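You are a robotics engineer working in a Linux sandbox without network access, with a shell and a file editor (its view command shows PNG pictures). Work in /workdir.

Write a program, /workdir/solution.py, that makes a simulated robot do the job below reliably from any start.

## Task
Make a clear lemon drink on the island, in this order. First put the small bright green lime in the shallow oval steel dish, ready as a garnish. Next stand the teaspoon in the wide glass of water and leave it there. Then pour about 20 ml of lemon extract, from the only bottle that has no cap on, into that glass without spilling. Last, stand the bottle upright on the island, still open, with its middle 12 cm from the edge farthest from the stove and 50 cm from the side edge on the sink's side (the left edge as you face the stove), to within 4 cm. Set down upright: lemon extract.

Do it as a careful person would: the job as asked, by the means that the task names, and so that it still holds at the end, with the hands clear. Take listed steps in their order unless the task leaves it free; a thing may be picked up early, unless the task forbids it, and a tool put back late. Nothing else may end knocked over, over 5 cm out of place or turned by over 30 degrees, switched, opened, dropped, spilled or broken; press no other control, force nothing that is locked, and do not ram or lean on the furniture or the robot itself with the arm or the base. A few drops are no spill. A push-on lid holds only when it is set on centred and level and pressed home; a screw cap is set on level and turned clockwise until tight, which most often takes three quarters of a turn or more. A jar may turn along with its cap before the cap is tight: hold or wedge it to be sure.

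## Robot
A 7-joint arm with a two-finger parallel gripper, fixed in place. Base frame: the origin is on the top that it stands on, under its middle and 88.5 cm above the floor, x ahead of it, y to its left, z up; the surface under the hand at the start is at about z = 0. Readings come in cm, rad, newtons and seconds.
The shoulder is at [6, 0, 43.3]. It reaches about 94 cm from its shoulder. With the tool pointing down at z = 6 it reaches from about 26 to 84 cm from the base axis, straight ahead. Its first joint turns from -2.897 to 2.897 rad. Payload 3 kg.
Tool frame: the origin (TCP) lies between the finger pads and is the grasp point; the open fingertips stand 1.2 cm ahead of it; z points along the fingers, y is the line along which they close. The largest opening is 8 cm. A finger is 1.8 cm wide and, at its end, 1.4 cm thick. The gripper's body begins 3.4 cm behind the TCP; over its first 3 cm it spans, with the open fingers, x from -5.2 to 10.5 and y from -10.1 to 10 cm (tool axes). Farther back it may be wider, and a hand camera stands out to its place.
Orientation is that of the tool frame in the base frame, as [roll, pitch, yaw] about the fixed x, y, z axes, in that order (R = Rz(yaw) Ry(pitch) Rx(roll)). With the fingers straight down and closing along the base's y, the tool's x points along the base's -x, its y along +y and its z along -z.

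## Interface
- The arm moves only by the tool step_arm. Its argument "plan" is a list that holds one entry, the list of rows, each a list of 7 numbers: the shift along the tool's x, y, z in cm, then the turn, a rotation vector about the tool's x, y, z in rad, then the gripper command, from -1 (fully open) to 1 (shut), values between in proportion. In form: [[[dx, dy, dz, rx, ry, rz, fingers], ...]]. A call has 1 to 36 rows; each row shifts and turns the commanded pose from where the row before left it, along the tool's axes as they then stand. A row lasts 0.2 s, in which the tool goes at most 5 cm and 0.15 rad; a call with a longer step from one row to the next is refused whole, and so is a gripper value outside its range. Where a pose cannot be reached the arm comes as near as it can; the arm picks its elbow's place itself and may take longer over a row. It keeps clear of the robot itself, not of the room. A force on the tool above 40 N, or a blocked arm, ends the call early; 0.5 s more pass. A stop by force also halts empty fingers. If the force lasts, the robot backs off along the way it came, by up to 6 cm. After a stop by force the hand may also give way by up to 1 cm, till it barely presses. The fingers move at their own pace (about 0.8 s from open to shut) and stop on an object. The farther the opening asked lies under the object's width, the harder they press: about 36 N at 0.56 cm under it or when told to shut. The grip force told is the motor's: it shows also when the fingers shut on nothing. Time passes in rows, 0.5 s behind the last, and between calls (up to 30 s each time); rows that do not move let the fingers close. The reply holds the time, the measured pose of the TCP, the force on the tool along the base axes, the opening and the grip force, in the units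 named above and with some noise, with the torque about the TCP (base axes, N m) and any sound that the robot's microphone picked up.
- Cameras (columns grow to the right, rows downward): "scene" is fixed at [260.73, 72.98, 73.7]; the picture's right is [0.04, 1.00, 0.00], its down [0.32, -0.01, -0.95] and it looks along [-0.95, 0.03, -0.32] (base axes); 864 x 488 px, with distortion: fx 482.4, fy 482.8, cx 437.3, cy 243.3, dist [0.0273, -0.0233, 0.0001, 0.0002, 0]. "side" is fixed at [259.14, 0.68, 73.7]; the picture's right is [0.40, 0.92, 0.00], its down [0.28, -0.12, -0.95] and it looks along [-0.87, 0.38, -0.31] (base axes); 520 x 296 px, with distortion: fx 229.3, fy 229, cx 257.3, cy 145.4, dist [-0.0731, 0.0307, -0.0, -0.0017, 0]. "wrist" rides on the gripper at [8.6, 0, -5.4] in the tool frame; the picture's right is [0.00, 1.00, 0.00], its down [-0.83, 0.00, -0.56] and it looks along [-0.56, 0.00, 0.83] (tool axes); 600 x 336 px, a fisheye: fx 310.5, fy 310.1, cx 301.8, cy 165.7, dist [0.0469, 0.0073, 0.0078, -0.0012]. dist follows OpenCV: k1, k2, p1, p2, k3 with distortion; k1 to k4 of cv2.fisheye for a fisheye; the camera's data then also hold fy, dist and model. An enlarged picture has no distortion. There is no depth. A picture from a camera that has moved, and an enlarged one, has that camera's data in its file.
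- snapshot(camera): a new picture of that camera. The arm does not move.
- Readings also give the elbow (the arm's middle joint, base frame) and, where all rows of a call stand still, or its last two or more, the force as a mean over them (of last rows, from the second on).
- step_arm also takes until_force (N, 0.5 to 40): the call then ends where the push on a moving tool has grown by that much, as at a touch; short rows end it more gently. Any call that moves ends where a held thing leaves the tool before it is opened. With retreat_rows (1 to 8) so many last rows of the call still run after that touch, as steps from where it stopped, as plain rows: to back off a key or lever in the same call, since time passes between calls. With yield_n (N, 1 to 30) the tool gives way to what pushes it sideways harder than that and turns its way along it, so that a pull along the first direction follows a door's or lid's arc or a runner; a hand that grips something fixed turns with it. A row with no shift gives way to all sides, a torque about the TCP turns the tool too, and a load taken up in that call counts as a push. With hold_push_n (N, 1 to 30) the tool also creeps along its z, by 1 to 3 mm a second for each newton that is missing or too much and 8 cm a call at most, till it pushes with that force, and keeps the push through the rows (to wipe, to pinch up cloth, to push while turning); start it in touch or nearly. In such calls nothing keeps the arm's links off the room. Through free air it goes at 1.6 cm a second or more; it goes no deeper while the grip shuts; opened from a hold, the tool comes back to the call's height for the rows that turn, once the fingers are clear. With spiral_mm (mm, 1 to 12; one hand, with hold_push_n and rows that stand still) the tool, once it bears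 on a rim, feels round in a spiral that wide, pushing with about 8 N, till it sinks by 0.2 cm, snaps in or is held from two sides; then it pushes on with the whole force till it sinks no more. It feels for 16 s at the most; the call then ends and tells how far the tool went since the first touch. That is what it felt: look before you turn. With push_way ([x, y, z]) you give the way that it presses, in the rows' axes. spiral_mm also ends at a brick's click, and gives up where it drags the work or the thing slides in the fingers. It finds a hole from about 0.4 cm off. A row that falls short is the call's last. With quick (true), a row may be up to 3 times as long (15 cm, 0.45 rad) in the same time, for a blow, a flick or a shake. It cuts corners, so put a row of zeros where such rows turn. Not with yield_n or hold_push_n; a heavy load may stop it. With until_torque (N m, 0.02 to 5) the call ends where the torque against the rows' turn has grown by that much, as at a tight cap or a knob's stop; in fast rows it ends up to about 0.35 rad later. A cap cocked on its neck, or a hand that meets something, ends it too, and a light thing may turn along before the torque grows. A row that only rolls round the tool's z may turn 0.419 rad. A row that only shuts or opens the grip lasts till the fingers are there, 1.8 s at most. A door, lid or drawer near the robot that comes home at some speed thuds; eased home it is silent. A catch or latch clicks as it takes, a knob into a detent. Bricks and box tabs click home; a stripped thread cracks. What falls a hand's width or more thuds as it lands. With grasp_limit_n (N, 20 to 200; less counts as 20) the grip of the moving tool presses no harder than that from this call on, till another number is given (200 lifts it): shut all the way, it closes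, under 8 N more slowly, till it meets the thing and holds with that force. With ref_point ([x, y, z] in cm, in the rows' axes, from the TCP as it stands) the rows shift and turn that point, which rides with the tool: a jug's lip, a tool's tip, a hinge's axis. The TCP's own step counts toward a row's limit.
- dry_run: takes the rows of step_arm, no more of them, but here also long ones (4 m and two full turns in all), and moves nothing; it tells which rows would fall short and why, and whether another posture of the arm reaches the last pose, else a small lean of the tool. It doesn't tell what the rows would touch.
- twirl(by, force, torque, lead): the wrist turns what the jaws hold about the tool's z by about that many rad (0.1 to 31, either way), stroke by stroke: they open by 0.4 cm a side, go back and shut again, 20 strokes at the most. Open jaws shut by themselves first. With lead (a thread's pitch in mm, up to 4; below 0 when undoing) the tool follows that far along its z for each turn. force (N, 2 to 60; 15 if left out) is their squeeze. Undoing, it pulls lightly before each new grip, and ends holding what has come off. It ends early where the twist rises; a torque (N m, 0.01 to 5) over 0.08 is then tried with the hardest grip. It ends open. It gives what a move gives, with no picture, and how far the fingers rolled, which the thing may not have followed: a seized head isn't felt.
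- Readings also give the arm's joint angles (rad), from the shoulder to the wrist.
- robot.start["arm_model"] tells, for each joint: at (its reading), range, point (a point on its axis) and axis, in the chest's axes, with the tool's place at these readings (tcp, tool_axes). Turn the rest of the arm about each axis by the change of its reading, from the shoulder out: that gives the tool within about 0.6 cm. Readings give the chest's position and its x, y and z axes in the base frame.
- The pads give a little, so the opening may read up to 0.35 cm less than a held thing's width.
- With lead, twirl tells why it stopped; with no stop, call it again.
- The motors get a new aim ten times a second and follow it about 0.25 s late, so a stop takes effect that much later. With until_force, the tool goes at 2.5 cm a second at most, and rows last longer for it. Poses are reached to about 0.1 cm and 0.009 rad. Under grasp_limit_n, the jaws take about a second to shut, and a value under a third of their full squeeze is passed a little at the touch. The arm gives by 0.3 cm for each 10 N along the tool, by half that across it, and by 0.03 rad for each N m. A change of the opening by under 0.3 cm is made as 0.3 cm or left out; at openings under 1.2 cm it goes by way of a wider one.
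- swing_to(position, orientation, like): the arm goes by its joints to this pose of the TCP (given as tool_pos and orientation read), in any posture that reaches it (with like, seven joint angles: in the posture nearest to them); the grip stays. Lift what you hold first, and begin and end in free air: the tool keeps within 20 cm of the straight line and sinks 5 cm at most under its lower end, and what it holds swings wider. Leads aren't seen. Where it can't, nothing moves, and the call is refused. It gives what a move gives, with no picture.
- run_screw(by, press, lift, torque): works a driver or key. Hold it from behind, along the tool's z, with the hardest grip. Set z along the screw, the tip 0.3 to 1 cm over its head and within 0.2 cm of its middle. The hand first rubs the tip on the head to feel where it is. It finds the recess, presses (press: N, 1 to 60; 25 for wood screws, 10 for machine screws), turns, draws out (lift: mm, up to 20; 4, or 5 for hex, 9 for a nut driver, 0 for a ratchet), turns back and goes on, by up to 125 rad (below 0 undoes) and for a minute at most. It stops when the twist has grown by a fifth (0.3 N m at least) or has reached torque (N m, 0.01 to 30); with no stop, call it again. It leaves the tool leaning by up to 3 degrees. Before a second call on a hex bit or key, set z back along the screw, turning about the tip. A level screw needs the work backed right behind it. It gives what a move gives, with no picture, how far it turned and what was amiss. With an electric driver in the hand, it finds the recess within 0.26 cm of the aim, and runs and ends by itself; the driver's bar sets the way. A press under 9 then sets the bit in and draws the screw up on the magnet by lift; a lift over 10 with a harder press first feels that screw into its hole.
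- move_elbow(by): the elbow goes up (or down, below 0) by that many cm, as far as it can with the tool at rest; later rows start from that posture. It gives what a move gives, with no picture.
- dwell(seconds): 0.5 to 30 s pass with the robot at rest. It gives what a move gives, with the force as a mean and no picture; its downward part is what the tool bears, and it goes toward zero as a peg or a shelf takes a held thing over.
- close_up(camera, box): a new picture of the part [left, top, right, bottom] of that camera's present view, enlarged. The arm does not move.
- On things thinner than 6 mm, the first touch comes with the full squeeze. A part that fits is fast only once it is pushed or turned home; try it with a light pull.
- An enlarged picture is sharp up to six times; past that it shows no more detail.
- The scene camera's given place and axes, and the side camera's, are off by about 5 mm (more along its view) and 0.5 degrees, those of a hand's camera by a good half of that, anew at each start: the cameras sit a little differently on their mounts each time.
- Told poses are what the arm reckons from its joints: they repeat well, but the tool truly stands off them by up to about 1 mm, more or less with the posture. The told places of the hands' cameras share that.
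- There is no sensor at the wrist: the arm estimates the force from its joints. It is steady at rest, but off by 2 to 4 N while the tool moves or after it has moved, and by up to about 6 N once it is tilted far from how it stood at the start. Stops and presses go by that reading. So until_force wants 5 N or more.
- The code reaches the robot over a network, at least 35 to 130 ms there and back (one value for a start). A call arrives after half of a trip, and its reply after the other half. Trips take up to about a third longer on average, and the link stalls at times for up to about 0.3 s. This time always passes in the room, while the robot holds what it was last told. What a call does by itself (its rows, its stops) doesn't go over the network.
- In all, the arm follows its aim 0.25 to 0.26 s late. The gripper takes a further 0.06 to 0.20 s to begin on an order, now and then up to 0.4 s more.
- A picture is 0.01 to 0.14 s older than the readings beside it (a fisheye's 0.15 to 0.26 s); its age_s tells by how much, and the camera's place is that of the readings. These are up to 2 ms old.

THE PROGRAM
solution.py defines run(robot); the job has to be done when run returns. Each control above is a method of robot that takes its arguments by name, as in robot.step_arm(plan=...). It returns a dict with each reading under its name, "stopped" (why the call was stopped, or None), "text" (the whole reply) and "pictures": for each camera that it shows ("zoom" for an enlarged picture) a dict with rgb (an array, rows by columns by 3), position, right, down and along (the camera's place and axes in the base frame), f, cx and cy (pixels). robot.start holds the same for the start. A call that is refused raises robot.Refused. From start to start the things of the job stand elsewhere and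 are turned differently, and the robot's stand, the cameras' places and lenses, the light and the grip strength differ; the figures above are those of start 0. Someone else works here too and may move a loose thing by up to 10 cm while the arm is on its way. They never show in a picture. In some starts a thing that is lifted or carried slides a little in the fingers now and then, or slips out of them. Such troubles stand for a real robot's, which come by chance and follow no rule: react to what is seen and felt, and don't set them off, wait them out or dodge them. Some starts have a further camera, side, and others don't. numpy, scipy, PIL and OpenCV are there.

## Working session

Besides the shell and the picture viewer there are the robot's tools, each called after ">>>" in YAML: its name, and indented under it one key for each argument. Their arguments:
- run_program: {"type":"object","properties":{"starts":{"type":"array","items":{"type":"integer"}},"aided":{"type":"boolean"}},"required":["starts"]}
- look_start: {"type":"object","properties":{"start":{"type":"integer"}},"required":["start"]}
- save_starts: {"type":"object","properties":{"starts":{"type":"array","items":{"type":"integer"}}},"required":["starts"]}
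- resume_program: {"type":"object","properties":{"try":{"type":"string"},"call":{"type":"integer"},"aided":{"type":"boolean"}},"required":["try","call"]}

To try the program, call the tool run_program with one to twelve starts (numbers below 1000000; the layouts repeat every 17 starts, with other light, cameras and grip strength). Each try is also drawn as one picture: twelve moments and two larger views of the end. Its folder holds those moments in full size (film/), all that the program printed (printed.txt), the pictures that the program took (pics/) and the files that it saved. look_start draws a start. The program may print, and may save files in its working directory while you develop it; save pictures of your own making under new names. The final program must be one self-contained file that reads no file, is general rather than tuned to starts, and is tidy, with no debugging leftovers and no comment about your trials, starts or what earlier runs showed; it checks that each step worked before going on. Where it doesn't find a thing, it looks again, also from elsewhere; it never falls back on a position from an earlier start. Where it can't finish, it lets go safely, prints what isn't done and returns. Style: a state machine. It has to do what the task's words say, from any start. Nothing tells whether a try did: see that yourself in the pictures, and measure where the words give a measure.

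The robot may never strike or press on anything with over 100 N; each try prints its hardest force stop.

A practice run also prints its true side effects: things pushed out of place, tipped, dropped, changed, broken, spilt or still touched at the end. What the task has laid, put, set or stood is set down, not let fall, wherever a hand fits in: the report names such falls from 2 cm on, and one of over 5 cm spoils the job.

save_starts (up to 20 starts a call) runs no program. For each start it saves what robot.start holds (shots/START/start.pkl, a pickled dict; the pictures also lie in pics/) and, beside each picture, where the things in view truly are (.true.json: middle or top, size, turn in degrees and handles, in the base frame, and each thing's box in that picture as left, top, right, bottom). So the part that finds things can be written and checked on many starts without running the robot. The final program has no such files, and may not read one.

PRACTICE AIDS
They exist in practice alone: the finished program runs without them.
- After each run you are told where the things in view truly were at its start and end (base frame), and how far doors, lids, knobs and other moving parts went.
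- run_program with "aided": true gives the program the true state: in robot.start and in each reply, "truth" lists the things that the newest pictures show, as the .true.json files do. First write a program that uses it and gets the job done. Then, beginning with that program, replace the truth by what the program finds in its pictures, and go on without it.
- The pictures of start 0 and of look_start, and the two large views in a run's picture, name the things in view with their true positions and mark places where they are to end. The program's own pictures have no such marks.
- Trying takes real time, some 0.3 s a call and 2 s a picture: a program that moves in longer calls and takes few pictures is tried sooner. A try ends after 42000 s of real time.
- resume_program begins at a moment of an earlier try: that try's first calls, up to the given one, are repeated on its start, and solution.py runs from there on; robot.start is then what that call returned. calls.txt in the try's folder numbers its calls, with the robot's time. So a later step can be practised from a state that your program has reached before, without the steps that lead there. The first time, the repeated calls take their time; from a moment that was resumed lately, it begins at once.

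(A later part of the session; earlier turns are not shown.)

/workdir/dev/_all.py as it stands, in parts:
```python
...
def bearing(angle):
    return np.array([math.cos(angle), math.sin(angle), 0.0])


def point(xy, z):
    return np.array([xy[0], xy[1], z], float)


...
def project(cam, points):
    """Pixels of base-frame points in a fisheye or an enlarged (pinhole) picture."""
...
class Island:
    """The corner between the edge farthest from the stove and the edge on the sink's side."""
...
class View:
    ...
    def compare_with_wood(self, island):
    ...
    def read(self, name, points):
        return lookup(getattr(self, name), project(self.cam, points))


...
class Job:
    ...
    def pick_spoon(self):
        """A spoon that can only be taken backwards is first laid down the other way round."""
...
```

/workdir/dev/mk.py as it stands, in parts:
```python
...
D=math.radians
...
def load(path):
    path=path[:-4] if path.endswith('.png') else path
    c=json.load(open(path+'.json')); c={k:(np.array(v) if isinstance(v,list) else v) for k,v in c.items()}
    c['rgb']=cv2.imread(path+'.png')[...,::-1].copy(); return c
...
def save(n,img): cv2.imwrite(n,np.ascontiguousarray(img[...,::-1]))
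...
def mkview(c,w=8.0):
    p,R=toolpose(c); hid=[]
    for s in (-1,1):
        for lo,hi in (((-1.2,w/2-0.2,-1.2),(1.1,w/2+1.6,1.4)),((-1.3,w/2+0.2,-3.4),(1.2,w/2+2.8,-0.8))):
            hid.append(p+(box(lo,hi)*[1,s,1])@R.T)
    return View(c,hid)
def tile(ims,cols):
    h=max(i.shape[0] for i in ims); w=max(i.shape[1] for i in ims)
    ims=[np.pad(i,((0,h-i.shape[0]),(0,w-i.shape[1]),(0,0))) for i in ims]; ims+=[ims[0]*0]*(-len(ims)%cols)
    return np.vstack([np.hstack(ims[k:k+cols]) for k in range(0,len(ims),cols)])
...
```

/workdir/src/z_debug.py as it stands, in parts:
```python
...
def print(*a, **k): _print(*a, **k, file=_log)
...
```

```bash
cd /workdir && cat src/d_plan.py src/z_debug.py dev/mk.py t37.py build.sh lg.sh
```

```text
# ---------------------------------------------------------------- keeping clear

HAND_BALLS = np.array(
    [(0, y, -5.5, 2.15) for y in np.linspace(-8.2, 8.2, 11)]
    + [(0, y, -8.0, 3.0) for y in np.linspace(-7.4, 7.4, 7)]
    + [(x, y, -4.4, 1.0) for x in (-1, 1) for y in (-9.3, 9.3)]
    + [(0, 0, z, 4.9) for z in (-14, -17.5, -21, -25)]
    + [(-3.5, 0, -6.0, 2.1), (-3.5, 0, -8.0, 2.1), (8.9, 0, -5.7, 2.4), (6.0, 0, -8.0, 1.3),
       (-4.2, -4.2, -13.0, 3.0), (0, 8.0, -11.5, 2.0)])

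SLIDE = 3.0  # how far a held thing may sink in the fingers unnoticed


def finger_balls(opening):
    return np.array([(0, side * (opening / 2 + out), z, radius) for side in (-1, 1)
                     for out, z, radius in ((0.7, 0.3, 0.95), (1.3, -1.2, 1.1), (1.7, -2.6, 1.2))])


class World:
    """Where the things of the job are, and how far any point is from what stands on the island."""

    def __init__(self):
        self.island = None
        self.things = {}
        self.grid = self.heights = self.field = None

    def cylinders(self, name):
        """Upright cylinders (x, y, radius, top) that cover a thing."""
        xy, angle, _ = self.things[name]
        along = bearing(angle)[:2]
        if name == "lime":
            return [(*xy, 2.7, LIME_HEIGHT + DISH_FLOOR)]
        if name == "dish":
            return [(*(xy + k * along), radius, DISH_HEIGHT) for k, radius in ((-3, 3.7), (0, 4.55), (3, 3.7))]
        if name == "spoon":
            return [(*(xy + k * along), 1.5 if k > 3 else 0.8, 1.4) for k in np.linspace(-6.2, 5.6, 9)]
        if name == "standing spoon":
            xy = self.things["glass"].xy
            return [(x, y, 0.7, z + 0.5) for x, y, z in handle_line(xy, angle, 0.55, np.linspace(-1, 4.2, 5))]
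        if name == "glass":
            return [(*xy, GLASS_RADIUS, GLASS_HEIGHT)]
        return [(*xy, BOTTLE_RADIUS, BOTTLE_SHOULDER + 0.5), (*xy, NECK_RADIUS + 0.1, BOTTLE_HEIGHT)]

    def map(self, views):
        """Notes what else stands about: bottles and a small glass by their shapes, the rest by its outline."""
        island = self.island
        self.grid = Grid(island.corner - 2, island.corner + [116, 76], 0.5)
        known = [cylinder for name in self.things for cylinder in self.cylinders(name)]
        fine = Grid(island.corner, island.corner + [100, 55], 0.2)
        for x, y, radius, _ in known:
            fine.free &= ~fine.near((x, y), radius + 1.0)
        others = [(*seen.xy, radius, top) for seen in bottle_outlines(views, fine) if seen.score > 0.4
                  for radius, top in ((BOTTLE_RADIUS, BOTTLE_SHOULDER + 1.0), (CAP_RADIUS, BOTTLE_HEIGHT + 0.5))]
        heights = height_map(views, self.grid, known + others) * (island.inset(self.grid.at(0)) > 1.0)
        self.heights = flatten_caps(heights, self.grid.cell)
        self.add(others)
        fine.free = self.distance(fine.at(0.5)) > 1.5
        small = find_glass(views, fine, SMALL_GLASS_RADIUS, SMALL_GLASS_HEIGHT)
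        if small.score > 0.17:
            self.add([(*small.xy, SMALL_GLASS_RADIUS, SMALL_GLASS_HEIGHT)])

    def add(self, cylinders):
        cell = self.grid.cell
        for x, y, radius, top in cylinders:
            self.heights = np.maximum(self.heights, top * self.grid.near((x, y), radius + 0.3))
        free = np.arange(0, 32, cell)[:, None, None] >= np.pad(self.heights, 1)
        self.field = ndimage.distance_transform_edt(free, sampling=cell).astype(np.float32) - cell / 2

    def distance(self, points, ignore=()):
        if self.field is None:
            return points[..., 2] - TALLEST
        cells = np.stack([points[..., 2], points[..., 1] - self.grid.low[1], points[..., 0] - self.grid.low[0]])
        cells = cells / self.grid.cell + np.reshape([0, 1, 1], (3,) + (1,) * (points.ndim - 1))
        inside = np.clip(cells.T, 0, np.array(self.field.shape) - 1).T
        nearest = np.hypot(ndimage.map_coordinates(self.field, inside, order=1),
                           np.linalg.norm(cells - inside, axis=0) * self.grid.cell)
        nearest[ndimage.map_coordinates(self.field, inside, order=0) < 0] = -0.5
        for name in set(self.things) - set(ignore):
            for x, y, radius, top in self.cylinders(name):
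                out, over = np.hypot(points[..., 0] - x, points[..., 1] - y) - radius, points[..., 2] - top
                gap = np.hypot(np.maximum(out, 0), np.maximum(over, 0)) + np.minimum(np.maximum(out, over), 0)
                nearest = np.minimum(nearest, gap)
        return nearest


# One way to do a step: what it costs as such, its legs, and what the step needs to know of it.
Option = namedtuple("Option", "cost legs detail", defaults=(None,))
Plan = namedtuple("Plan", "cost legs detail posture gap")


class Planner:
    """Picks among options the one that the arm runs easily and with room to spare."""

    BATCH = 40

    def __init__(self, arm, world):
        self.arm, self.world = arm, world

    @staticmethod
    def crowding(gap):
        return 0.5 * np.maximum(3.0 - gap, 0) + 4 * np.maximum(1.5 - gap, 0) + 20 * np.maximum(0.6 - gap, 0)

    def hand_gap(self, places, frames, opening, target, receiver):
        """Least room round the hand. It may touch the target; what it holds may near the receiver."""
        def gap(balls, ignore, drop=0.0):
            centres = places[:, None] + balls[:, :3] @ frames.transpose(0, 2, 1) - drop * UP
            return self.world.distance(centres, ignore) - balls[:, 3], centres[..., 2] - balls[:, 3]

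        room, height = gap(HAND_BALLS, [target])
        gaps = [room.min(), height.min() + 0.8]
        low = [name for name in ("dish", "spoon") if name == receiver]
        gaps.append(gap(finger_balls(opening), [target, *low])[0].min() + 0.5)
        if self.arm.load:
            gaps.append(gap(self.arm.load.balls, [target, receiver])[0].min() + 0.5)
            gaps.append(gap(self.arm.load.balls, [target, receiver], SLIDE)[0].min() + 1.0)
        return min(gaps)

    def exposure(self, places, frames, ignore):
        """How far the load travels over spots where it would not land on the bare top."""
        if not self.arm.load:
            return 0.0
        below = (places + frames @ self.arm.load.balls[:, :3].mean(0)) * [1, 1, 0]
        room = np.minimum(self.world.distance(below + 0.5 * UP, ignore), self.world.island.inset(below))
        return np.linalg.norm(np.diff(below, axis=0), axis=1) @ ramp(room[1:], 5.0, 1.0)

    def arm_gap(self, postures):
        """Least room round the wrist, the forearm and the elbow."""
        _, _, points, axes = self.arm.kinematics.forward(postures)
        elbow, wrist, aside = points[:, 3], points[:, 5], axes[:, 5]
        centres = np.stack([wrist, wrist + 7 * aside, 0.7 * wrist + 0.3 * elbow + 6 * aside,
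                            0.4 * wrist + 0.6 * elbow, elbow], 1)
        return (np.minimum(self.world.distance(centres), centres[..., 2]) - [7, 6.5, 6, 7.5, 10]).min(1)

    def arm_cost(self, paths, swung):
        """Follows the paths with the arm's model; gives their costs and first postures."""
        model = self.arm.kinematics
        longest = max(len(places) for places, _ in paths)
        places, frames = (np.array([part[np.minimum(np.arange(longest), len(part) - 1)] for part in parts])
                          for parts in zip(*paths))
        first = model.natural(places[:, 0], frames[:, 0]) if swung else np.tile(self.arm.joints, (len(paths), 1))
        least = 0.0 if swung else min(0.0, self.arm_gap(first)[0] - 0.3)
        q, strain, miss, gap = first, 0, 0, np.inf
        for k in range(longest):
            q, missed, J = model.solve(q, places[:, k], frames[:, k], 3, relax=0.02)
            strain, miss = np.maximum(strain, model.strain(q, J)), np.maximum(miss, missed)
            gap = np.minimum(gap, self.arm_gap(q))
        return np.where((miss < 0.4) & (gap > least), strain + self.crowding(gap), np.inf), first

    def rank(self, options, target=None, receiver=None, opening=None, swung=False):
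        """The best few plans. If swung, the arm is free to take any posture at the first leg's end."""
        options = [option for option in sorted(options, key=lambda option: option.cost)
                   if not any(self.arm.kinematics.too_far(leg.p, leg.R) for leg in option.legs)]
        opening = self.arm.opening if opening is None else opening
        p, R, _ = self.arm.pose
        least = 0.0 if swung else min(0.0, self.hand_gap(p[None], R[None], opening, target, receiver) - 0.3)
        plans, waiting = [], []
        while True:
            best = plans[0].cost if plans else np.inf
            for option in options[:4 * self.BATCH]:
                if option.cost < best:
                    start = option.legs[0] if swung else self.arm.pose
                    path = trace(start, option.legs, 1.5, 0.12)
                    gap = self.hand_gap(*path, opening, target, receiver)
                    if gap > least:
                        cost = option.cost + self.crowding(gap) + 0.1 * self.exposure(*path, [target, receiver])
                        waiting.append((cost, gap, start, option))
            del options[:4 * self.BATCH]
            waiting = sorted((entry for entry in waiting if entry[0] < best), key=lambda entry: entry[0])
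            if not waiting and not (options and options[0].cost < best):
                return plans[:6]
            batch, waiting = waiting[:self.BATCH], waiting[self.BATCH:]
            if batch:
                costs, postures = self.arm_cost([trace(start, option.legs, 5.0, 0.25)
                                                 for _, _, start, option in batch], swung)
                plans += [Plan(cost + extra, option.legs, option.detail, posture, gap)
                          for (cost, gap, _, option), extra, posture in zip(batch, costs, postures) if extra < np.inf]
                plans.sort(key=lambda plan: plan.cost)

    def choose(self, options, what, **context):
        """The best plan that the robot, too, finds in reach from where it stands."""
        for plan in self.rank(options, **context):
            if self.arm.reaches(plan.legs):
                return plan
        raise Trouble(f"no clear way to {what}")




# ================= development only
import pickle, time, traceback
np.set_printoptions(precision=2, suppress=True, linewidth=170)
_log = open('log.txt', 'w', buffering=1); _print = print
def print(*a, **k): _print(*a, **k, file=_log)
_N = {'lime': 'lime', 'steel spoon rest': 'dish', 'teaspoon': 'spoon', 'tasting glass': 'glass', 'lemon extract bottle': 'bottle'}
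PEEK = False
class Spy:
    def __init__(s, r):
        s.r = r; s.start = r.start; s.Refused = r.Refused; s.T = {}; s.n = 0; s.clock = 0; s.job = None; s.e = 9; s.dt = 0; s.see(r.start)
    def see(s, rep, quiet=False):
        s.clock = rep.get('clock', s.clock)
        if not rep.get('pictures'): return
        for t in rep.get('truth', []):
            if 'centre' not in t: continue
            n = _N.get(t['name'], t['name'])
            if n in ('avocado', 'orange', 'tomato', 'lemon'): n += str(np.round(np.array(t['centre'][:2]) / 3))
            old = s.T.get(n); s.T[n] = t
            held = s.job and s.job.arm.load and s.job.arm.load.name == n
            if held:
                p, R, _ = s.job.arm.pose
                L = s.job.arm.load; c = (np.array(t['centre']) - p) @ R; e = (c - L.p) @ L.R - [0, 0, {'lime': 2.3, 'spoon': 0.7, 'bottle': 5.35}[n]]
                tl = math.degrees(math.acos(min(1, (R @ L.R)[2, 2])))
                if np.linalg.norm(e - s.e) > 0.25 or abs(t['tilt'] - tl - s.dt) > 2: print(f"      [held #{s.n} t={s.clock} {n} off (own axes) {e} tilt {t['tilt']} vs {tl:.0f} open {s.job.arm.opening}]"); s.e = e; s.dt = t['tilt'] - tl
                if 'wrist' in rep['pictures']: pickle.dump(dict(cam=rep['pictures']['wrist'], pose=(p, R), load=tuple(L), truth=t, opening=s.job.arm.opening), open(f'held_{s.n:03d}_{n}.pkl', 'wb'))
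            elif old and np.linalg.norm(np.subtract(old['centre'], t['centre'])) > 0.25:
                print(f"      [TRUTH t={s.clock} {n}: {old['centre']} -> {t['centre']} yaw {t['yaw']} tilt {t['tilt']}]")
    def __getattr__(s, name):
        f = getattr(s.r, name)
        def call(**kw):
            s.n += 1
            rep = f(**kw); s.see(rep, quiet=False)
            if PEEK and name == 'step_arm' and s.job.arm.load and rep['opening'] > 0.2 and len(kw['plan'][0]) > 3: s.job.arm.note(rep); s.r.dwell(seconds=0.5); s.n += 1; s.snapshot(camera='wrist')
            if rep.get('stopped') and 'as was asked' not in rep['stopped']: print(f"      [call {s.n} {name} stopped: {rep['stopped'][:90]} at {rep['tool_pos']} F {rep['ft_force']}]")
            for l in rep['text'].split('\n'):
                if 'sound' in l or 'heard' in l or 'microphone' in l: print('      [', l, ']')
            if name == 'dry_run' and 'every row is in reach' not in rep['text']: print('      [dry]', rep['text'][:300].replace('\n', ' | '))
            return rep
        return call
    def zoom(s, P, half):
        c = s.start['pictures'].get('scene') if s.start.get('pictures') else None
        if c is None: c = s.start.setdefault('pictures', {})['scene'] = s.snapshot(camera='scene')['pictures']['scene']
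        d = np.asarray(P) - c['position']; z = d @ c['along']; u = c['cx'] + c['f'] * (d @ c['right']) / z; v = c['cy'] + c['f'] * (d @ c['down']) / z; h = half * c['f'] / z
        H, W = c['rgb'].shape[:2]
        try: return s.close_up(camera='scene', box=[int(max(0, u - h)), int(max(0, v - h)), int(min(W, u + h)), int(min(H, v + h))])['pictures']['zoom']
        except s.Refused: return None
def _wrap(cls, name, after=None, before=None):
    f = getattr(cls, name)
    def g(self, *a, **k):
        if before: before(self, *a, **k)
        t = time.process_time(); r = f(self, *a, **k)
        if after: after(self, r, time.process_time() - t, *a, **k)
        return r
    setattr(cls, name, g)
def _err(job, n):
    t = job.robot.T.get(n); x = job.world.things[n]
    o = f"{n} {x.xy} a{math.degrees(x.angle):.0f} s{x.score:.2f}"
    if t: o += f" err {x.xy - t['centre'][:2]} {(math.degrees(x.angle) - t['yaw'] + 90) % 180 - 90 if x.angle else 0:.0f}"
    return o
def _state(n):
    def before(job):
        print(f"== {n} call {job.robot.n} t={job.robot.clock}")
        try: pickle.dump(dict(world=job.world, island=job.world.island, load=job.arm.load and tuple(job.arm.load), done=job.done, joints=job.arm.joints, pose=tuple(job.arm.pose), opening=job.arm.opening, grip=job.arm.grip) | dict(world=None, island=job.world.island and vars(job.world.island), things={k: tuple(v) for k, v in job.world.things.items()}, heights=getattr(job.world, 'heights', None)), open(f'state_{job.robot.n:03d}_{n}.pkl', 'wb'))
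        except Exception as e: print('nopickle', e)
    _wrap(Job, n, before=before)
for _n in ('survey pick_lime place_lime check_lime pick_spoon place_spoon check_spoon pick_bottle pour place_bottle check_bottle set_aside clear_hand').split(): _state(_n)
_wrap(Job, 'survey', after=lambda job, r, t: print('   corner', job.world.island.corner, f'cpu {t:.0f}', '\n   ' + '\n   '.join(_err(job, n) for n in job.world.things)))
_wrap(Job, 'sight', after=lambda job, r, t, n: print(f'   sight #{job.robot.n}', _err(job, n), f'shift {r:.2f}'))
_wrap(Job, 'check_spoon', after=lambda job, r, t: print('   ', _err(job, 'standing spoon'), job.robot.T.get('spoon')))
_wrap(Job, 'shut', after=lambda job, r, t, *a: print('   gripped', job.arm.load.width, job.arm.load.p))
def _ranked(pl, r, t, options, **k):
    if not r: print('   plan: none', len(options)); return
    p = r[0]
    if len(p.legs) < 3: return
    e = p.legs[2]
    print(f"   plan of {len(options)} cpu {t:.1f}: cost {p.cost:.2f} gap {p.gap:.1f} head {math.degrees(wrap(heading_of(e.R))):.0f} pitch {math.degrees(pitch_of(e.R)):.0f} z {p.legs[1].p[2]:.0f} twist {math.degrees(sum(l.twist for l in p.legs)):.0f} legs {len(p.legs)} detail {np.round(np.degrees(p.detail)) if p.detail is not None and not isinstance(p.detail, Sighting) else p.detail}")
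_wrap(Planner, 'rank', after=_ranked)
_wrap(Arm, 'feel', after=lambda arm, r, t, leg, step: print(f'   feel short {r:.2f} at {arm.pose.p}'))
def _watch(name, show):
    f = globals()[name]
    def g(*a):
        r = f(*a); print('   ' + show(r, *a)); return r
    globals()[name] = g
_watch('water_between', lambda r, a, b: f'tilt {math.degrees(JOB.tilt):.1f} level {b:.3f} poured {r:.1f}')
_watch('same_grip', lambda r, a, b: '' if r else 'SWAYED poured')
_watch('height_error', lambda r, v, xy: f'height error {r:.2f} water {xy}')
_watch('outline_fit', lambda r, v, fr, c, sh: f'outline #{JOB.robot.n} n{len(c)} best {r.max():.2f} at {sh[r.argmax()]} in place {r[sh[:, 2] > -0.9].max():.2f}')
def run(robot):
    global JOB
    spy = Spy(robot); JOB = job = spy.job = Job(spy)
    job.run()
    print('END', spy.n, spy.clock, sorted(job.done)); _print('END', sorted(job.done), {k: v for k, v in job.visits.items() if v > 1})
import sys,glob,pickle,time,json,os
sys.path.insert(0,'/workdir/dev')
src=''.join(open(f'/workdir/src/{n}.py').read() for n in ('a_head','b_arm','c_see','d_plan','e_job') if os.path.exists(f'/workdir/src/{n}.py'))
open(f'/tmp/_all{os.getpid()}','w').write(src); os.system(f'cmp -s /tmp/_all{os.getpid()} /workdir/dev/_all.py || cp /tmp/_all{os.getpid()} /workdir/dev/_t{os.getpid()} && mv -f /workdir/dev/_t{os.getpid()} /workdir/dev/_all.py 2>/dev/null')
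from _all import *
import _all
D=math.radians
np.set_printoptions(precision=2,suppress=True,linewidth=170)
def load(path):
    path=path[:-4] if path.endswith('.png') else path
    c=json.load(open(path+'.json')); c={k:(np.array(v) if isinstance(v,list) else v) for k,v in c.items()}
    c['rgb']=cv2.imread(path+'.png')[...,::-1].copy(); return c
def draw(img,c,P,col=(255,0,255),s=1):
    for u in ((project(c,P)+0.5)*s-0.5).reshape(-1,2):
        if 0<=u[0]<img.shape[1]-1 and 0<=u[1]<img.shape[0]-1: img[int(round(u[1])),int(round(u[0]))]=col
def save(n,img): cv2.imwrite(n,np.ascontiguousarray(img[...,::-1]))
def toolpose(c):
    al,dn,rt=c['along'],c['down'],c['right']
    x=-0.56*al-0.83*dn; z=0.83*al-0.56*dn; R=np.column_stack([x,rt,z]); return c['position']-R@[8.6,0,-5.4],R
def mkview(c,w=8.0):
    p,R=toolpose(c); hid=[]
    for s in (-1,1):
        for lo,hi in (((-1.2,w/2-0.2,-1.2),(1.1,w/2+1.6,1.4)),((-1.3,w/2+0.2,-3.4),(1.2,w/2+2.8,-0.8))):
            hid.append(p+(box(lo,hi)*[1,s,1])@R.T)
    return View(c,hid)
def tile(ims,cols):
    h=max(i.shape[0] for i in ims); w=max(i.shape[1] for i in ims)
    ims=[np.pad(i,((0,h-i.shape[0]),(0,w-i.shape[1]),(0,0))) for i in ims]; ims+=[ims[0]*0]*(-len(ims)%cols)
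    return np.vstack([np.hstack(ims[k:k+cols]) for k in range(0,len(ims),cols)])
class Fake:
    Refused=KeyError
    def __init__(s,n=0): s.start=pickle.load(open(f'/workdir/shots/{n}/start.pkl','rb'))
    def dry_run(s,**k): return {'text':'every row is in reach'}
def restore(path,robot=None):
    S=pickle.load(open(path,'rb')); j=Job(robot or Fake(int(path.split('start')[1].split('/')[0])%17))
    w=j.world; w.island=j.island=Island((0,0),0); vars(j.island).update(S['island'])
    w.things={k:Sighting(*v) for k,v in S['things'].items()}; j.done=S['done']
    w.grid=Grid(j.island.corner-2,j.island.corner+[116,76],0.5); w.heights=S['heights']
    w.field=ndimage.distance_transform_edt(np.arange(0,32,0.5)[:,None,None]>=np.pad(w.heights,1),sampling=0.5).astype(np.float32)-0.25
    if robot is None: j.arm.joints=S['joints']; j.arm.pose=Leg(*S['pose']); j.arm.opening=S['opening']
    j.arm.grip=S['grip']
    if S['load']: j.arm.load=Load(*S['load'])
    return j
def surveys(run):
    """survey views of a debug run: groups of wrist pictures taken from z=45"""
    out=[];cur=[]
    for f in sorted(glob.glob(run+'/pics/*wrist.json'))[1:]:
        if abs(json.load(open(f))['position'][2]-45)<0.4:
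            cur.append(f[:-5])
            if len(cur)==12: out.append(cur); cur=[]
        else: cur=[]
    return out
def true0(n):
    return {t['name']:t for f in glob.glob(f'/workdir/shots/{n%17}/pics/*.true.json') for t in (lambda d:d['things'] if isinstance(d,dict) else d)(json.load(open(f)))}
import sys; sys.path.insert(0,'dev')
from mk import *
def lowviews(run):
    return [f[:-5] for f in sorted(glob.glob(f'runs/{run}/pics/*wrist.json'))[1:] if abs(json.load(open(f))['position'][2]-45)>0.4]
ims=[]
for run,ks,xy in (('013_start38',[-1],(30.4,-41.3)),('013_start46',[-2,-1],(67.6,-34.6))):
    j=restore(sorted(glob.glob(f'runs/{run}/state_*pick_spoon.pkl'))[-1]); L=lowviews(run)
    for k in ks:
        v=mkview(load(L[k]),3.6).compare_with_wood(j.world.island); s=find_spoon([v],Grid.around(xy,21,.12)); print(L[k],s)
        im=v.cam['rgb'].copy(); im[v.clear==0]//=2
        draw(im,v.cam,point(s.xy,.7)+np.arange(-7,7,.2)[:,None]*bearing(s.angle))
        ims+=[im,np.uint8(255*np.dstack([v.grey,v.stuff,v.stuff*0])*v.clear[...,None])]
save('v/m.png',tile(ims,2))
#!/bin/bash
cd /workdir; cat src/a_head.py src/b_arm.py src/c_see.py src/d_plan.py src/e_job.py > solution.py
cp solution.py dev/sol.py
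if [ -n "$1" ]; then cat src/z_debug.py >> solution.py; fi
if [ -n "$2" ]; then cat $2 >> solution.py; fi
python3 -m py_compile solution.py
#!/bin/bash
# lg.sh N [grep pattern]: logs of run number N
for d in /workdir/runs/$(printf %03d $1)_start*; do echo "#### $d"; grep -E "${2:-.}" $d/log.txt | cut -c1-${W:-170}; done
```

```bash
cd /workdir && for s in 38 46; do echo "### $s"; grep -v '^      \[held' runs/013_start$s/log.txt | sed -n '/pick_spoon/,$p' | cut -c1-170 | head -60; done
```

```text
### 38
== pick_spoon call 66 t=92.8
   plan of 10 cpu 0.0: cost 0.22 gap 2.6 head 0 pitch 58 z 9 twist 0 legs 3 detail [58.  0.]
   sight #72 spoon [ 48.08 -35.52] a1 s0.81 err [0.68 0.38] 1 shift 2.10
   plan of 10 cpu 0.0: cost 0.41 gap 2.2 head 1 pitch 58 z 9 twist 0 legs 3 detail [58.  0.]
   sight #76 spoon [ 48.08 -35.52] a0 s0.79 err [0.68 0.38] 0 shift 0.10
   sight #79 spoon [ 47.96 -35.64] a1 s0.82 err [0.56 0.26] 1 shift 0.27
   feel short 0.44 at [ 44.52 -35.69   1.53]
      [call 85 step_arm stopped: stopped in row 5: the held thing left the tool; the commanded pose is now the measured one at [44.44, -35.62, 5.46] F [-0.2, -1.2, -1.8]]
pick_spoon: the spoon slipped out of the fingers
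== clear_hand call 85 t=119.9
== survey call 87 t=122.2
      [TRUTH t=130.5 spoon: [47.4, -35.9, 0.7] -> [46.9, -35.8, 0.7] yaw 1.0 tilt 18]
   corner [-13.2 -66.8] cpu 11 
   lime [ 72. -52.] a15 s0.82 err [-0.6 -1.1] -3
   dish [ 72.8 -53.4] a60 s0.81 err [-1.  -0.8] -2
   glass [ 18.4 -58.4] a0 s0.38 err [-1.  -0.8] 0
   bottle [  0.87 -46.83] a0 s0.52 err [-0.83 -0.53] 0
   spoon [ 46.  -36.4] a1 s0.87 err [-0.9 -0.6] 0
== pick_spoon call 125 t=161.5
   plan of 10 cpu 0.0: cost 0.45 gap 2.1 head 1 pitch 58 z 9 twist 0 legs 3 detail [58.  0.]
   sight #130 spoon [ 47.56 -35.44] a1 s0.82 err [0.66 0.36] 0 shift 1.83
   plan of 10 cpu 0.1: cost 0.74 gap 1.5 head 1 pitch 58 z 9 twist 0 legs 3 detail [58.  0.]
   sight #134 spoon [ 47.56 -35.44] a1 s0.79 err [0.66 0.36] 0 shift 0.00
   sight #137 spoon [ 47.44 -35.56] a-1 s0.79 err [0.54 0.24] -2 shift 0.38
   feel short 0.43 at [ 43.99 -35.56   1.52]
   gripped 0.62 [ 2.14 -0.    3.13]
== place_spoon call 143 t=197.3
   plan of 3024 cpu 0.5: cost 3.35 gap 3.6 head -15 pitch 50 z 19 twist -14 legs 3 detail 345.0
      [call 145 step_arm stopped: stopped in row 10: the held thing left the tool; the commanded pose is now the measured on at [23.23, -45.54, 15.91] F [0.4, -1.9, -1.4]
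      [ heard: thud ]
place_spoon: the spoon slipped out of the fingers
== clear_hand call 145 t=200.3
== survey call 147 t=202.7
      [TRUTH t=209.8 spoon: [46.9, -35.8, 0.7] -> [30.5, -40.5, 0.7] yaw 35.0 tilt 13]
   corner [-13.2 -66.8] cpu 10 
   lime [ 72. -52.] a0 s0.79 err [-0.6 -1.1] 0
   dish [ 73.  -53.4] a60 s0.81 err [-0.8 -0.8] -2
   glass [ 18.4 -58.2] a0 s0.37 err [-1.  -0.6] 0
   bottle [  0.88 -46.85] a0 s0.57 err [-0.82 -0.55] 0
   spoon [ 29.6 -41.2] a35 s0.82 err [-0.9 -0.7] 0
== pick_spoon call 185 t=242.0
   plan of 10 cpu 0.0: cost 0.00 gap 3.4 head 35 pitch 58 z 9 twist 0 legs 3 detail [58.  0.]
   sight #190 spoon [ 30.8  -39.76] a35 s0.77 err [0.3  0.74] 0 shift 1.87
   plan of 10 cpu 0.0: cost 0.00 gap 3.5 head 35 pitch 58 z 9 twist 0 legs 3 detail [58.  0.]
   sight #194 spoon [ 30.92 -39.76] a36 s0.70 err [0.42 0.74] 1 shift 0.22
   sight #197 spoon [ 30.92 -40.  ] a36 s0.88 err [0.42 0.5 ] 1 shift 0.24
   feel short 0.43 at [ 28.12 -42.13   1.52]
      [call 203 step_arm stopped: stopped in row 5: the held thing left the tool; the commanded pose is now the measured one at [28.18, -42.1, 5.53] F [-0.6, 0.4, -0.3]]
pick_spoon: the spoon slipped out of the fingers
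== clear_hand call 203 t=275.2
== survey call 205 t=277.6
      [TRUTH t=285.2 spoon: [30.5, -40.5, 0.7] -> [30.4, -41.3, 0.7] yaw 34.0 tilt 18]
   corner [-13.2 -66.8] cpu 10 
   lime [ 72. -52.] a15 s0.80 err [-0.6 -1.1] -3
   dish [ 73.  -53.4] a60 s0.78 err [-0.8 -0.8] -2
   glass [ 18.4 -58.2] a0 s0.39 err [-1.  -0.6] 0
   bottle [  0.81 -46.85] a0 s0.49 err [-0.89 -0.55] 0
   spoon [ 29.4 -41.8] a33 s0.77 err [-1.  -0.5] -1
== pick_spoon call 243 t=316.2
   plan of 10 cpu 0.1: cost 0.00 gap 3.1 head 33 pitch 58 z 9 twist 0 legs 3 detail [58.  0.]
### 46
== pick_spoon call 66 t=95.2
   plan of 10 cpu 0.0: cost 14.65 gap 0.6 head -13 pitch 60 z 9 twist 0 legs 3 detail [60. 57.]
   sight #72 spoon [ 68.07 -34.65] a166 s0.76 err [ 0.47 -0.05] -1 shift 1.13
   sight #75 spoon [ 69.39 -35.01] a166 s0.70 err [ 1.79 -0.41] -1 shift 1.37
   plan: none 10
pick_spoon: no clear way to take the spoon
== clear_hand call 76 t=114.2
== survey call 76 t=114.2
   corner [-12.69 -55.69] cpu 10 
   lime [ 71.91 -50.89] a135 s0.86 err [-0.19  0.01] 16
   dish [ 71.91 -51.09] a10 s0.74 err [-0.29  0.31] 1
   glass [ 25.71 -45.29] a0 s0.33 err [-0.39  0.11] 0
   bottle [  7.57 -42.2 ] a0 s0.41 err [-0.13 -0.  ] 0
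   spoon [ 67.11 -34.29] a167 s0.76 err [-0.49  0.31] 0
== pick_spoon call 113 t=153.0
   plan of 10 cpu 0.0: cost 14.65 gap 0.6 head -13 pitch 60 z 9 twist 0 legs 3 detail [60. 57.]
   sight #118 spoon [ 68.07 -34.65] a166 s0.77 err [ 0.47 -0.05] -1 shift 1.13
   sight #121 spoon [ 69.51 -35.01] a166 s0.68 err [ 1.91 -0.41] -1 shift 1.48
   plan: none 10
pick_spoon: no clear way to take the spoon
== clear_hand call 122 t=177.9
== survey call 122 t=177.9
   corner [-12.69 -55.69] cpu 11 
   lime [ 71.91 -50.89] a120 s0.86 err [-0.19  0.01] 1
   dish [ 71.91 -51.09] a10 s0.75 err [-0.29  0.31] 1
   glass [ 25.71 -45.29] a0 s0.28 err [-0.39  0.11] 0
   bottle [  7.59 -42.27] a0 s0.48 err [-0.11 -0.07] 0
   spoon [ 67.31 -34.29] a167 s0.73 err [-0.29  0.31] 0
== pick_spoon call 159 t=215.1
   plan of 10 cpu 0.0: cost 19.40 gap 0.4 head -13 pitch 60 z 9 twist 0 legs 3 detail [60. 57.]
   sight #164 spoon [ 68.15 -34.65] a166 s0.77 err [ 0.55 -0.05] -1 shift 1.02
   sight #167 spoon [ 69.59 -35.13] a168 s0.69 err [ 1.99 -0.53] 1 shift 1.73
   plan: none 10
pick_spoon: no clear way to take the spoon
== clear_hand call 168 t=241.3
== survey call 168 t=241.3
   corner [-12.69 -55.69] cpu 12 
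   lime [ 71.91 -50.89] a120 s0.87 err [-0.19  0.01] 1
   dish [ 71.91 -51.09] a10 s0.75 err [-0.29  0.31] 1
   glass [ 25.71 -45.09] a0 s0.28 err [-0.39  0.31] 0
   bottle [  7.54 -42.21] a0 s0.53 err [-0.16 -0.01] 0
   spoon [ 67.31 -34.49] a167 s0.74 err [-0.29  0.11] 0
== pick_spoon call 205 t=280.5
   plan of 10 cpu 0.0: cost 19.40 gap 0.4 head -13 pitch 60 z 9 twist 0 legs 3 detail [60. 57.]
   sight #210 spoon [ 68.15 -34.73] a166 s0.78 err [ 0.55 -0.13] -1 shift 0.98
   sight #213 spoon [ 69.47 -35.09] a168 s0.69 err [ 1.87 -0.49] 1 shift 1.58
   plan: none 10
pick_spoon: no clear way to take the spoon
== clear_hand call 214 t=307.2
== survey call 214 t=307.2
   corner [-12.69 -55.69] cpu 11 
   lime [ 71.91 -50.89] a135 s0.86 err [-0.19  0.01] 16
   dish [ 71.91 -51.09] a10 s0.75 err [-0.29  0.31] 1
   glass [ 25.71 -45.29] a0 s0.32 err [-0.39  0.11] 0
   bottle [  7.57 -42.26] a0 s0.46 err [-0.13 -0.06] 0
   spoon [ 67.11 -34.29] a167 s0.73 err [-0.49  0.31] 0
== pick_spoon call 251 t=343.9
   plan of 10 cpu 0.0: cost 14.65 gap 0.6 head -13 pitch 60 z 9 twist 0 legs 3 detail [60. 57.]
   sight #256 spoon [ 68.19 -34.77] a167 s0.76 err [ 0.59 -0.17] 0 shift 1.18
   sight #259 spoon [ 69.51 -35.01] a166 s0.70 err [ 1.91 -0.41] -1 shift 1.45
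```

View /workdir/v/m.png

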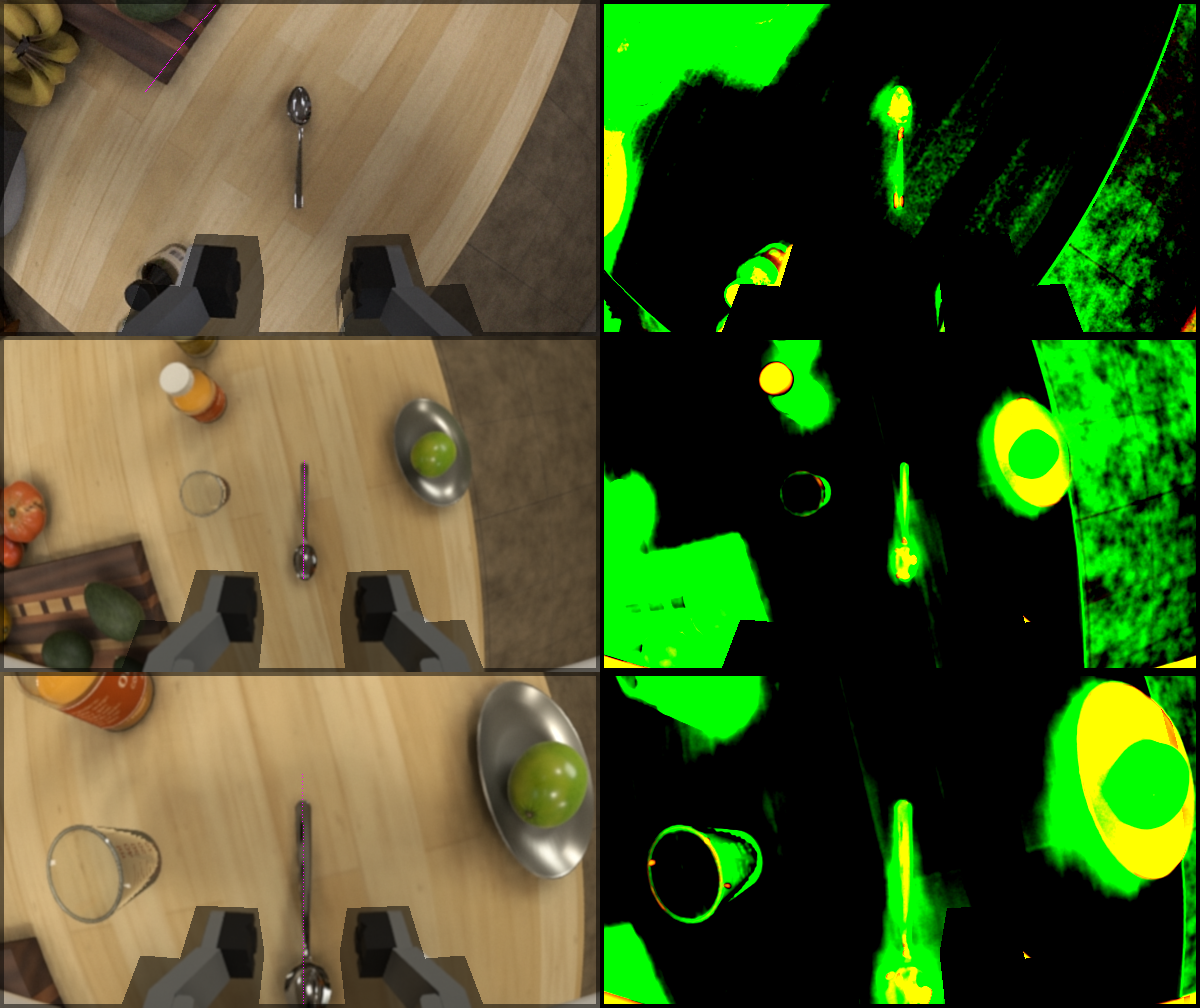

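```bash
cd /workdir; ls runs; ls runs/013_start46/pics | head -8; ls runs/013_start46/pics | sed -n '40,60p'; grep -h 'gripped 0' runs/01[123]*/log.txt | awk '{print $2}' | sort | uniq -c; head -5 runs/013_start46/calls.txt; sed -n '70,76p' runs/013_start46/calls.txt | cut -c1-200
```

```text
002_start8
003_start8
004_start0
004_start1
004_start2
004_start3
004_start4
004_start5
005_start10
005_start12
005_start13
005_start14
005_start15
005_start7
005_start8
006_start13
007_start8
008_start8
009_start13
009_start8
010_start0
010_start1
010_start10
010_start12
010_start13
010_start4
011_start1
011_start12
011_start13
011_start2
011_start4
011_start8
012_start20
012_start22
012_start23
012_start24
012_start26
012_start28
012_start31
012_start32
012_start33
013_start34
013_start35
013_start36
013_start37
013_start38
013_start39
013_start42
013_start44
013_start46
013_start47
000_scene.json
000_scene.png
000_side.json
000_side.png
000_wrist.json
000_wrist.png
005_wrist.json
005_wrist.png
079_wrist.png
087_wrist.json
087_wrist.png
090_wrist.json
090_wrist.png
097_wrist.json
097_wrist.png
100_wrist.json
100_wrist.png
104_wrist.json
104_wrist.png
107_wrist.json
107_wrist.png
110_wrist.json
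110_wrist.png
114_wrist.json
114_wrist.png
117_wrist.json
117_wrist.png
120_wrist.json
120_wrist.png
      1 0.54
      1 0.6
      2 0.61
      1 0.62
      2 0.65
      3 0.66
      5 0.67
      6 0.68
      1 0.69
      5 0.7
      1 0.71
      3 0.72
      1 0.73
1 1.0 s step_arm
2 4.4 s swing_to
3 5.5 s dwell
4 5.5 s snapshot
5 7.8 s swing_to
70 105.9 s dry_run
71 107.0 s dwell
72 107.0 s snapshot
73 110.2 s step_arm
74 111.3 s dwell
75 111.4 s snapshot
76 114.2 s step_arm
```

```bash
cd /workdir && cat > t38.py <<'E'
import sys,re; sys.path.insert(0,'dev')
from mk import *
data=[]
for run in sorted(glob.glob('runs/01[0123]_*')):
    sts=sorted(glob.glob(run+'/state_*pick_spoon.pkl'))
    if not sts: continue
    S=pickle.load(open(sts[0],'rb')); isl=Island((0,0),0); vars(isl).update(S['island'])
    n0=0
    for l in open(run+'/log.txt'):
        m=re.match(r'\s+sight #(\d+) spoon \[(.*?)\] a(-?\d+) s(\S+) err \[(.*?)\] (-?\d+)',l)
        if not m: continue
        n0+=1
        if run[-2:] in('46',) and n0>4: break
        n=int(m[1]); xy=np.array(m[2].split(),float); err=np.array(m[5].split(),float)
        f=f'{run}/pics/{n:03d}_wrist'
        if not os.path.exists(f+'.png'): print('missing',f); continue
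        data.append(dict(f=f,isl=vars(isl),true=xy-err,ang=D(int(m[3])-int(m[6])),old=(xy,D(int(m[3])),float(m[4]))))
f=sorted(glob.glob('runs/013_start38/pics/*wrist.json'))
L=[x[:-5] for x in f[1:] if abs(json.load(open(x))['position'][2]-45)>0.4]
S=pickle.load(open(sorted(glob.glob('runs/013_start38/state_*pick_spoon.pkl'))[0],'rb'))
data.append(dict(f=L[-1],isl=S['island'],true=np.array([30.4,-41.3]),ang=D(34),old=(np.zeros(2),0,0)))
pickle.dump(data,open('spoons.pkl','wb')); print(len(data))
ims=[]
for d in data[::3][:30]:
    isl=Island((0,0),0); vars(isl).update(d['isl'])
    v=mkview(load(d['f']),3.6).compare_with_wood(isl)
    s,t=np.meshgrid(np.arange(-10,10,.085),np.arange(-3.5,3.5,.085))
    P=point(d['true'],.7)+s[...,None]*bearing(d['ang'])+t[...,None]*bearing(d['ang']+math.pi/2)
    px=project(v.cam,P).astype(np.float32)
    im=cv2.remap(v.cam['rgb'],px,None,cv2.INTER_LINEAR)
    ims+=[im,np.uint8(255*np.dstack([v.read('board',P),v.read('stuff',P),v.read('grey',P)])*v.read('clear',P)[...,None])]
save('v/m.png',tile(ims,6))
E
python3 t38.py
```

```text
missing runs/010_start0/pics/079_wrist
missing runs/010_start0/pics/082_wrist
missing runs/010_start1/pics/079_wrist
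missing runs/010_start1/pics/082_wrist
missing runs/010_start1/pics/133_wrist
missing runs/010_start1/pics/136_wrist
missing runs/010_start1/pics/186_wrist
missing runs/010_start1/pics/189_wrist
missing runs/010_start10/pics/117_wrist
missing runs/010_start10/pics/120_wrist
missing runs/010_start13/pics/079_wrist
missing runs/010_start13/pics/082_wrist
missing runs/011_start1/pics/072_wrist
missing runs/011_start1/pics/075_wrist
missing runs/011_start1/pics/126_wrist
missing runs/011_start1/pics/129_wrist
missing runs/011_start1/pics/182_wrist
missing runs/011_start1/pics/185_wrist
missing runs/011_start12/pics/072_wrist
missing runs/011_start12/pics/075_wrist
missing runs/011_start13/pics/072_wrist
missing runs/011_start13/pics/075_wrist
missing runs/011_start2/pics/072_wrist
missing runs/011_start2/pics/075_wrist
missing runs/011_start2/pics/130_wrist
missing runs/011_start2/pics/133_wrist
missing runs/011_start4/pics/073_wrist
missing runs/011_start4/pics/076_wrist
missing runs/011_start8/pics/072_wrist
missing runs/011_start8/pics/075_wrist
missing runs/011_start8/pics/083_wrist
missing runs/012_start20/pics/072_wrist
missing runs/012_start20/pics/075_wrist
missing runs/012_start20/pics/130_wrist
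missing runs/012_start20/pics/133_wrist
missing runs/012_start20/pics/183_wrist
missing runs/012_start20/pics/186_wrist
missing runs/012_start20/pics/241_wrist
missing runs/012_start20/pics/244_wrist
missing runs/012_start22/pics/072_wrist
missing runs/012_start22/pics/075_wrist
missing runs/012_start23/pics/072_wrist
missing runs/012_start23/pics/075_wrist
missing runs/012_start24/pics/076_wrist
missing runs/012_start24/pics/079_wrist
missing runs/012_start26/pics/073_wrist
missing runs/012_start26/pics/076_wrist
missing runs/012_start28/pics/072_wrist
missing runs/012_start28/pics/076_wrist
missing runs/012_start28/pics/079_wrist
missing runs/012_start31/pics/072_wrist
missing runs/012_start31/pics/075_wrist
missing runs/012_start32/pics/072_wrist
missing runs/012_start32/pics/075_wrist
missing runs/012_start33/pics/072_wrist
missing runs/012_start33/pics/075_wrist
missing runs/012_start33/pics/130_wrist
missing runs/012_start33/pics/133_wrist
missing runs/012_start33/pics/183_wrist
missing runs/012_start33/pics/186_wrist
missing runs/013_start34/pics/072_wrist
missing runs/013_start34/pics/076_wrist
missing runs/013_start34/pics/079_wrist
missing runs/013_start35/pics/072_wrist
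missing runs/013_start35/pics/075_wrist
missing runs/013_start36/pics/072_wrist
missing runs/013_start36/pics/075_wrist
missing runs/013_start36/pics/130_wrist
missing runs/013_start36/pics/133_wrist
missing runs/013_start37/pics/072_wrist
missing runs/013_start37/pics/075_wrist
missing runs/013_start37/pics/130_wrist
missing runs/013_start37/pics/133_wrist
missing runs/013_start38/pics/072_wrist
missing runs/013_start38/pics/076_wrist
missing runs/013_start38/pics/079_wrist
missing runs/013_start38/pics/130_wrist
missing runs/013_start38/pics/134_wrist
missing runs/013_start38/pics/137_wrist
missing runs/013_start38/pics/190_wrist
missing runs/013_start38/pics/194_wrist
missing runs/013_start38/pics/197_wrist
missing runs/013_start39/pics/072_wrist
missing runs/013_start39/pics/075_wrist
missing runs/013_start39/pics/126_wrist
missing runs/013_start39/pics/129_wrist
missing runs/013_start42/pics/072_wrist
missing runs/013_start42/pics/075_wrist
missing runs/013_start44/pics/072_wrist
missing runs/013_start44/pics/075_wrist
missing runs/013_start46/pics/072_wrist
missing runs/013_start46/pics/075_wrist
missing runs/013_start46/pics/118_wrist
missing runs/013_start46/pics/121_wrist
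missing runs/013_start47/pics/072_wrist
missing runs/013_start47/pics/075_wrist
4
```

View /workdir/v/m.png

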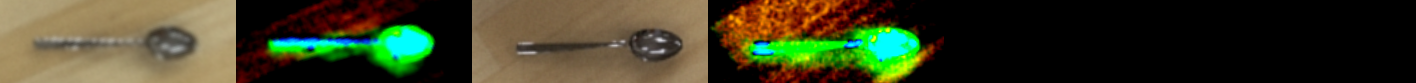

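```bash
cd /workdir && cat >> dev/mk.py <<'E'
def picof(run):
    """call number -> wrist picture (debug runs without extra scene pictures)"""
    calls=[int(l.split()[0]) for l in open(run+'/calls.txt') if l.split()[-1]=='snapshot']
    pics=[f[:-5] for f in sorted(glob.glob(run+'/pics/*wrist.json'),key=lambda f:int(os.path.basename(f).split('_')[0]))[1:]]
    return dict(zip(calls,pics)) if len(calls)==len(pics) else None
E
python3 - <<'E'
import re
s=open('/workdir/t38.py').read()
s=s.replace("    n0=0\n","    n0=0; P=picof(run)\n    if not P: print('skip',run); continue\n").replace("f=f'{run}/pics/{n:03d}_wrist'","f=P[n]")
open('/workdir/t38.py','w').write(s)
E
python3 t38.py
```

```text
100
```

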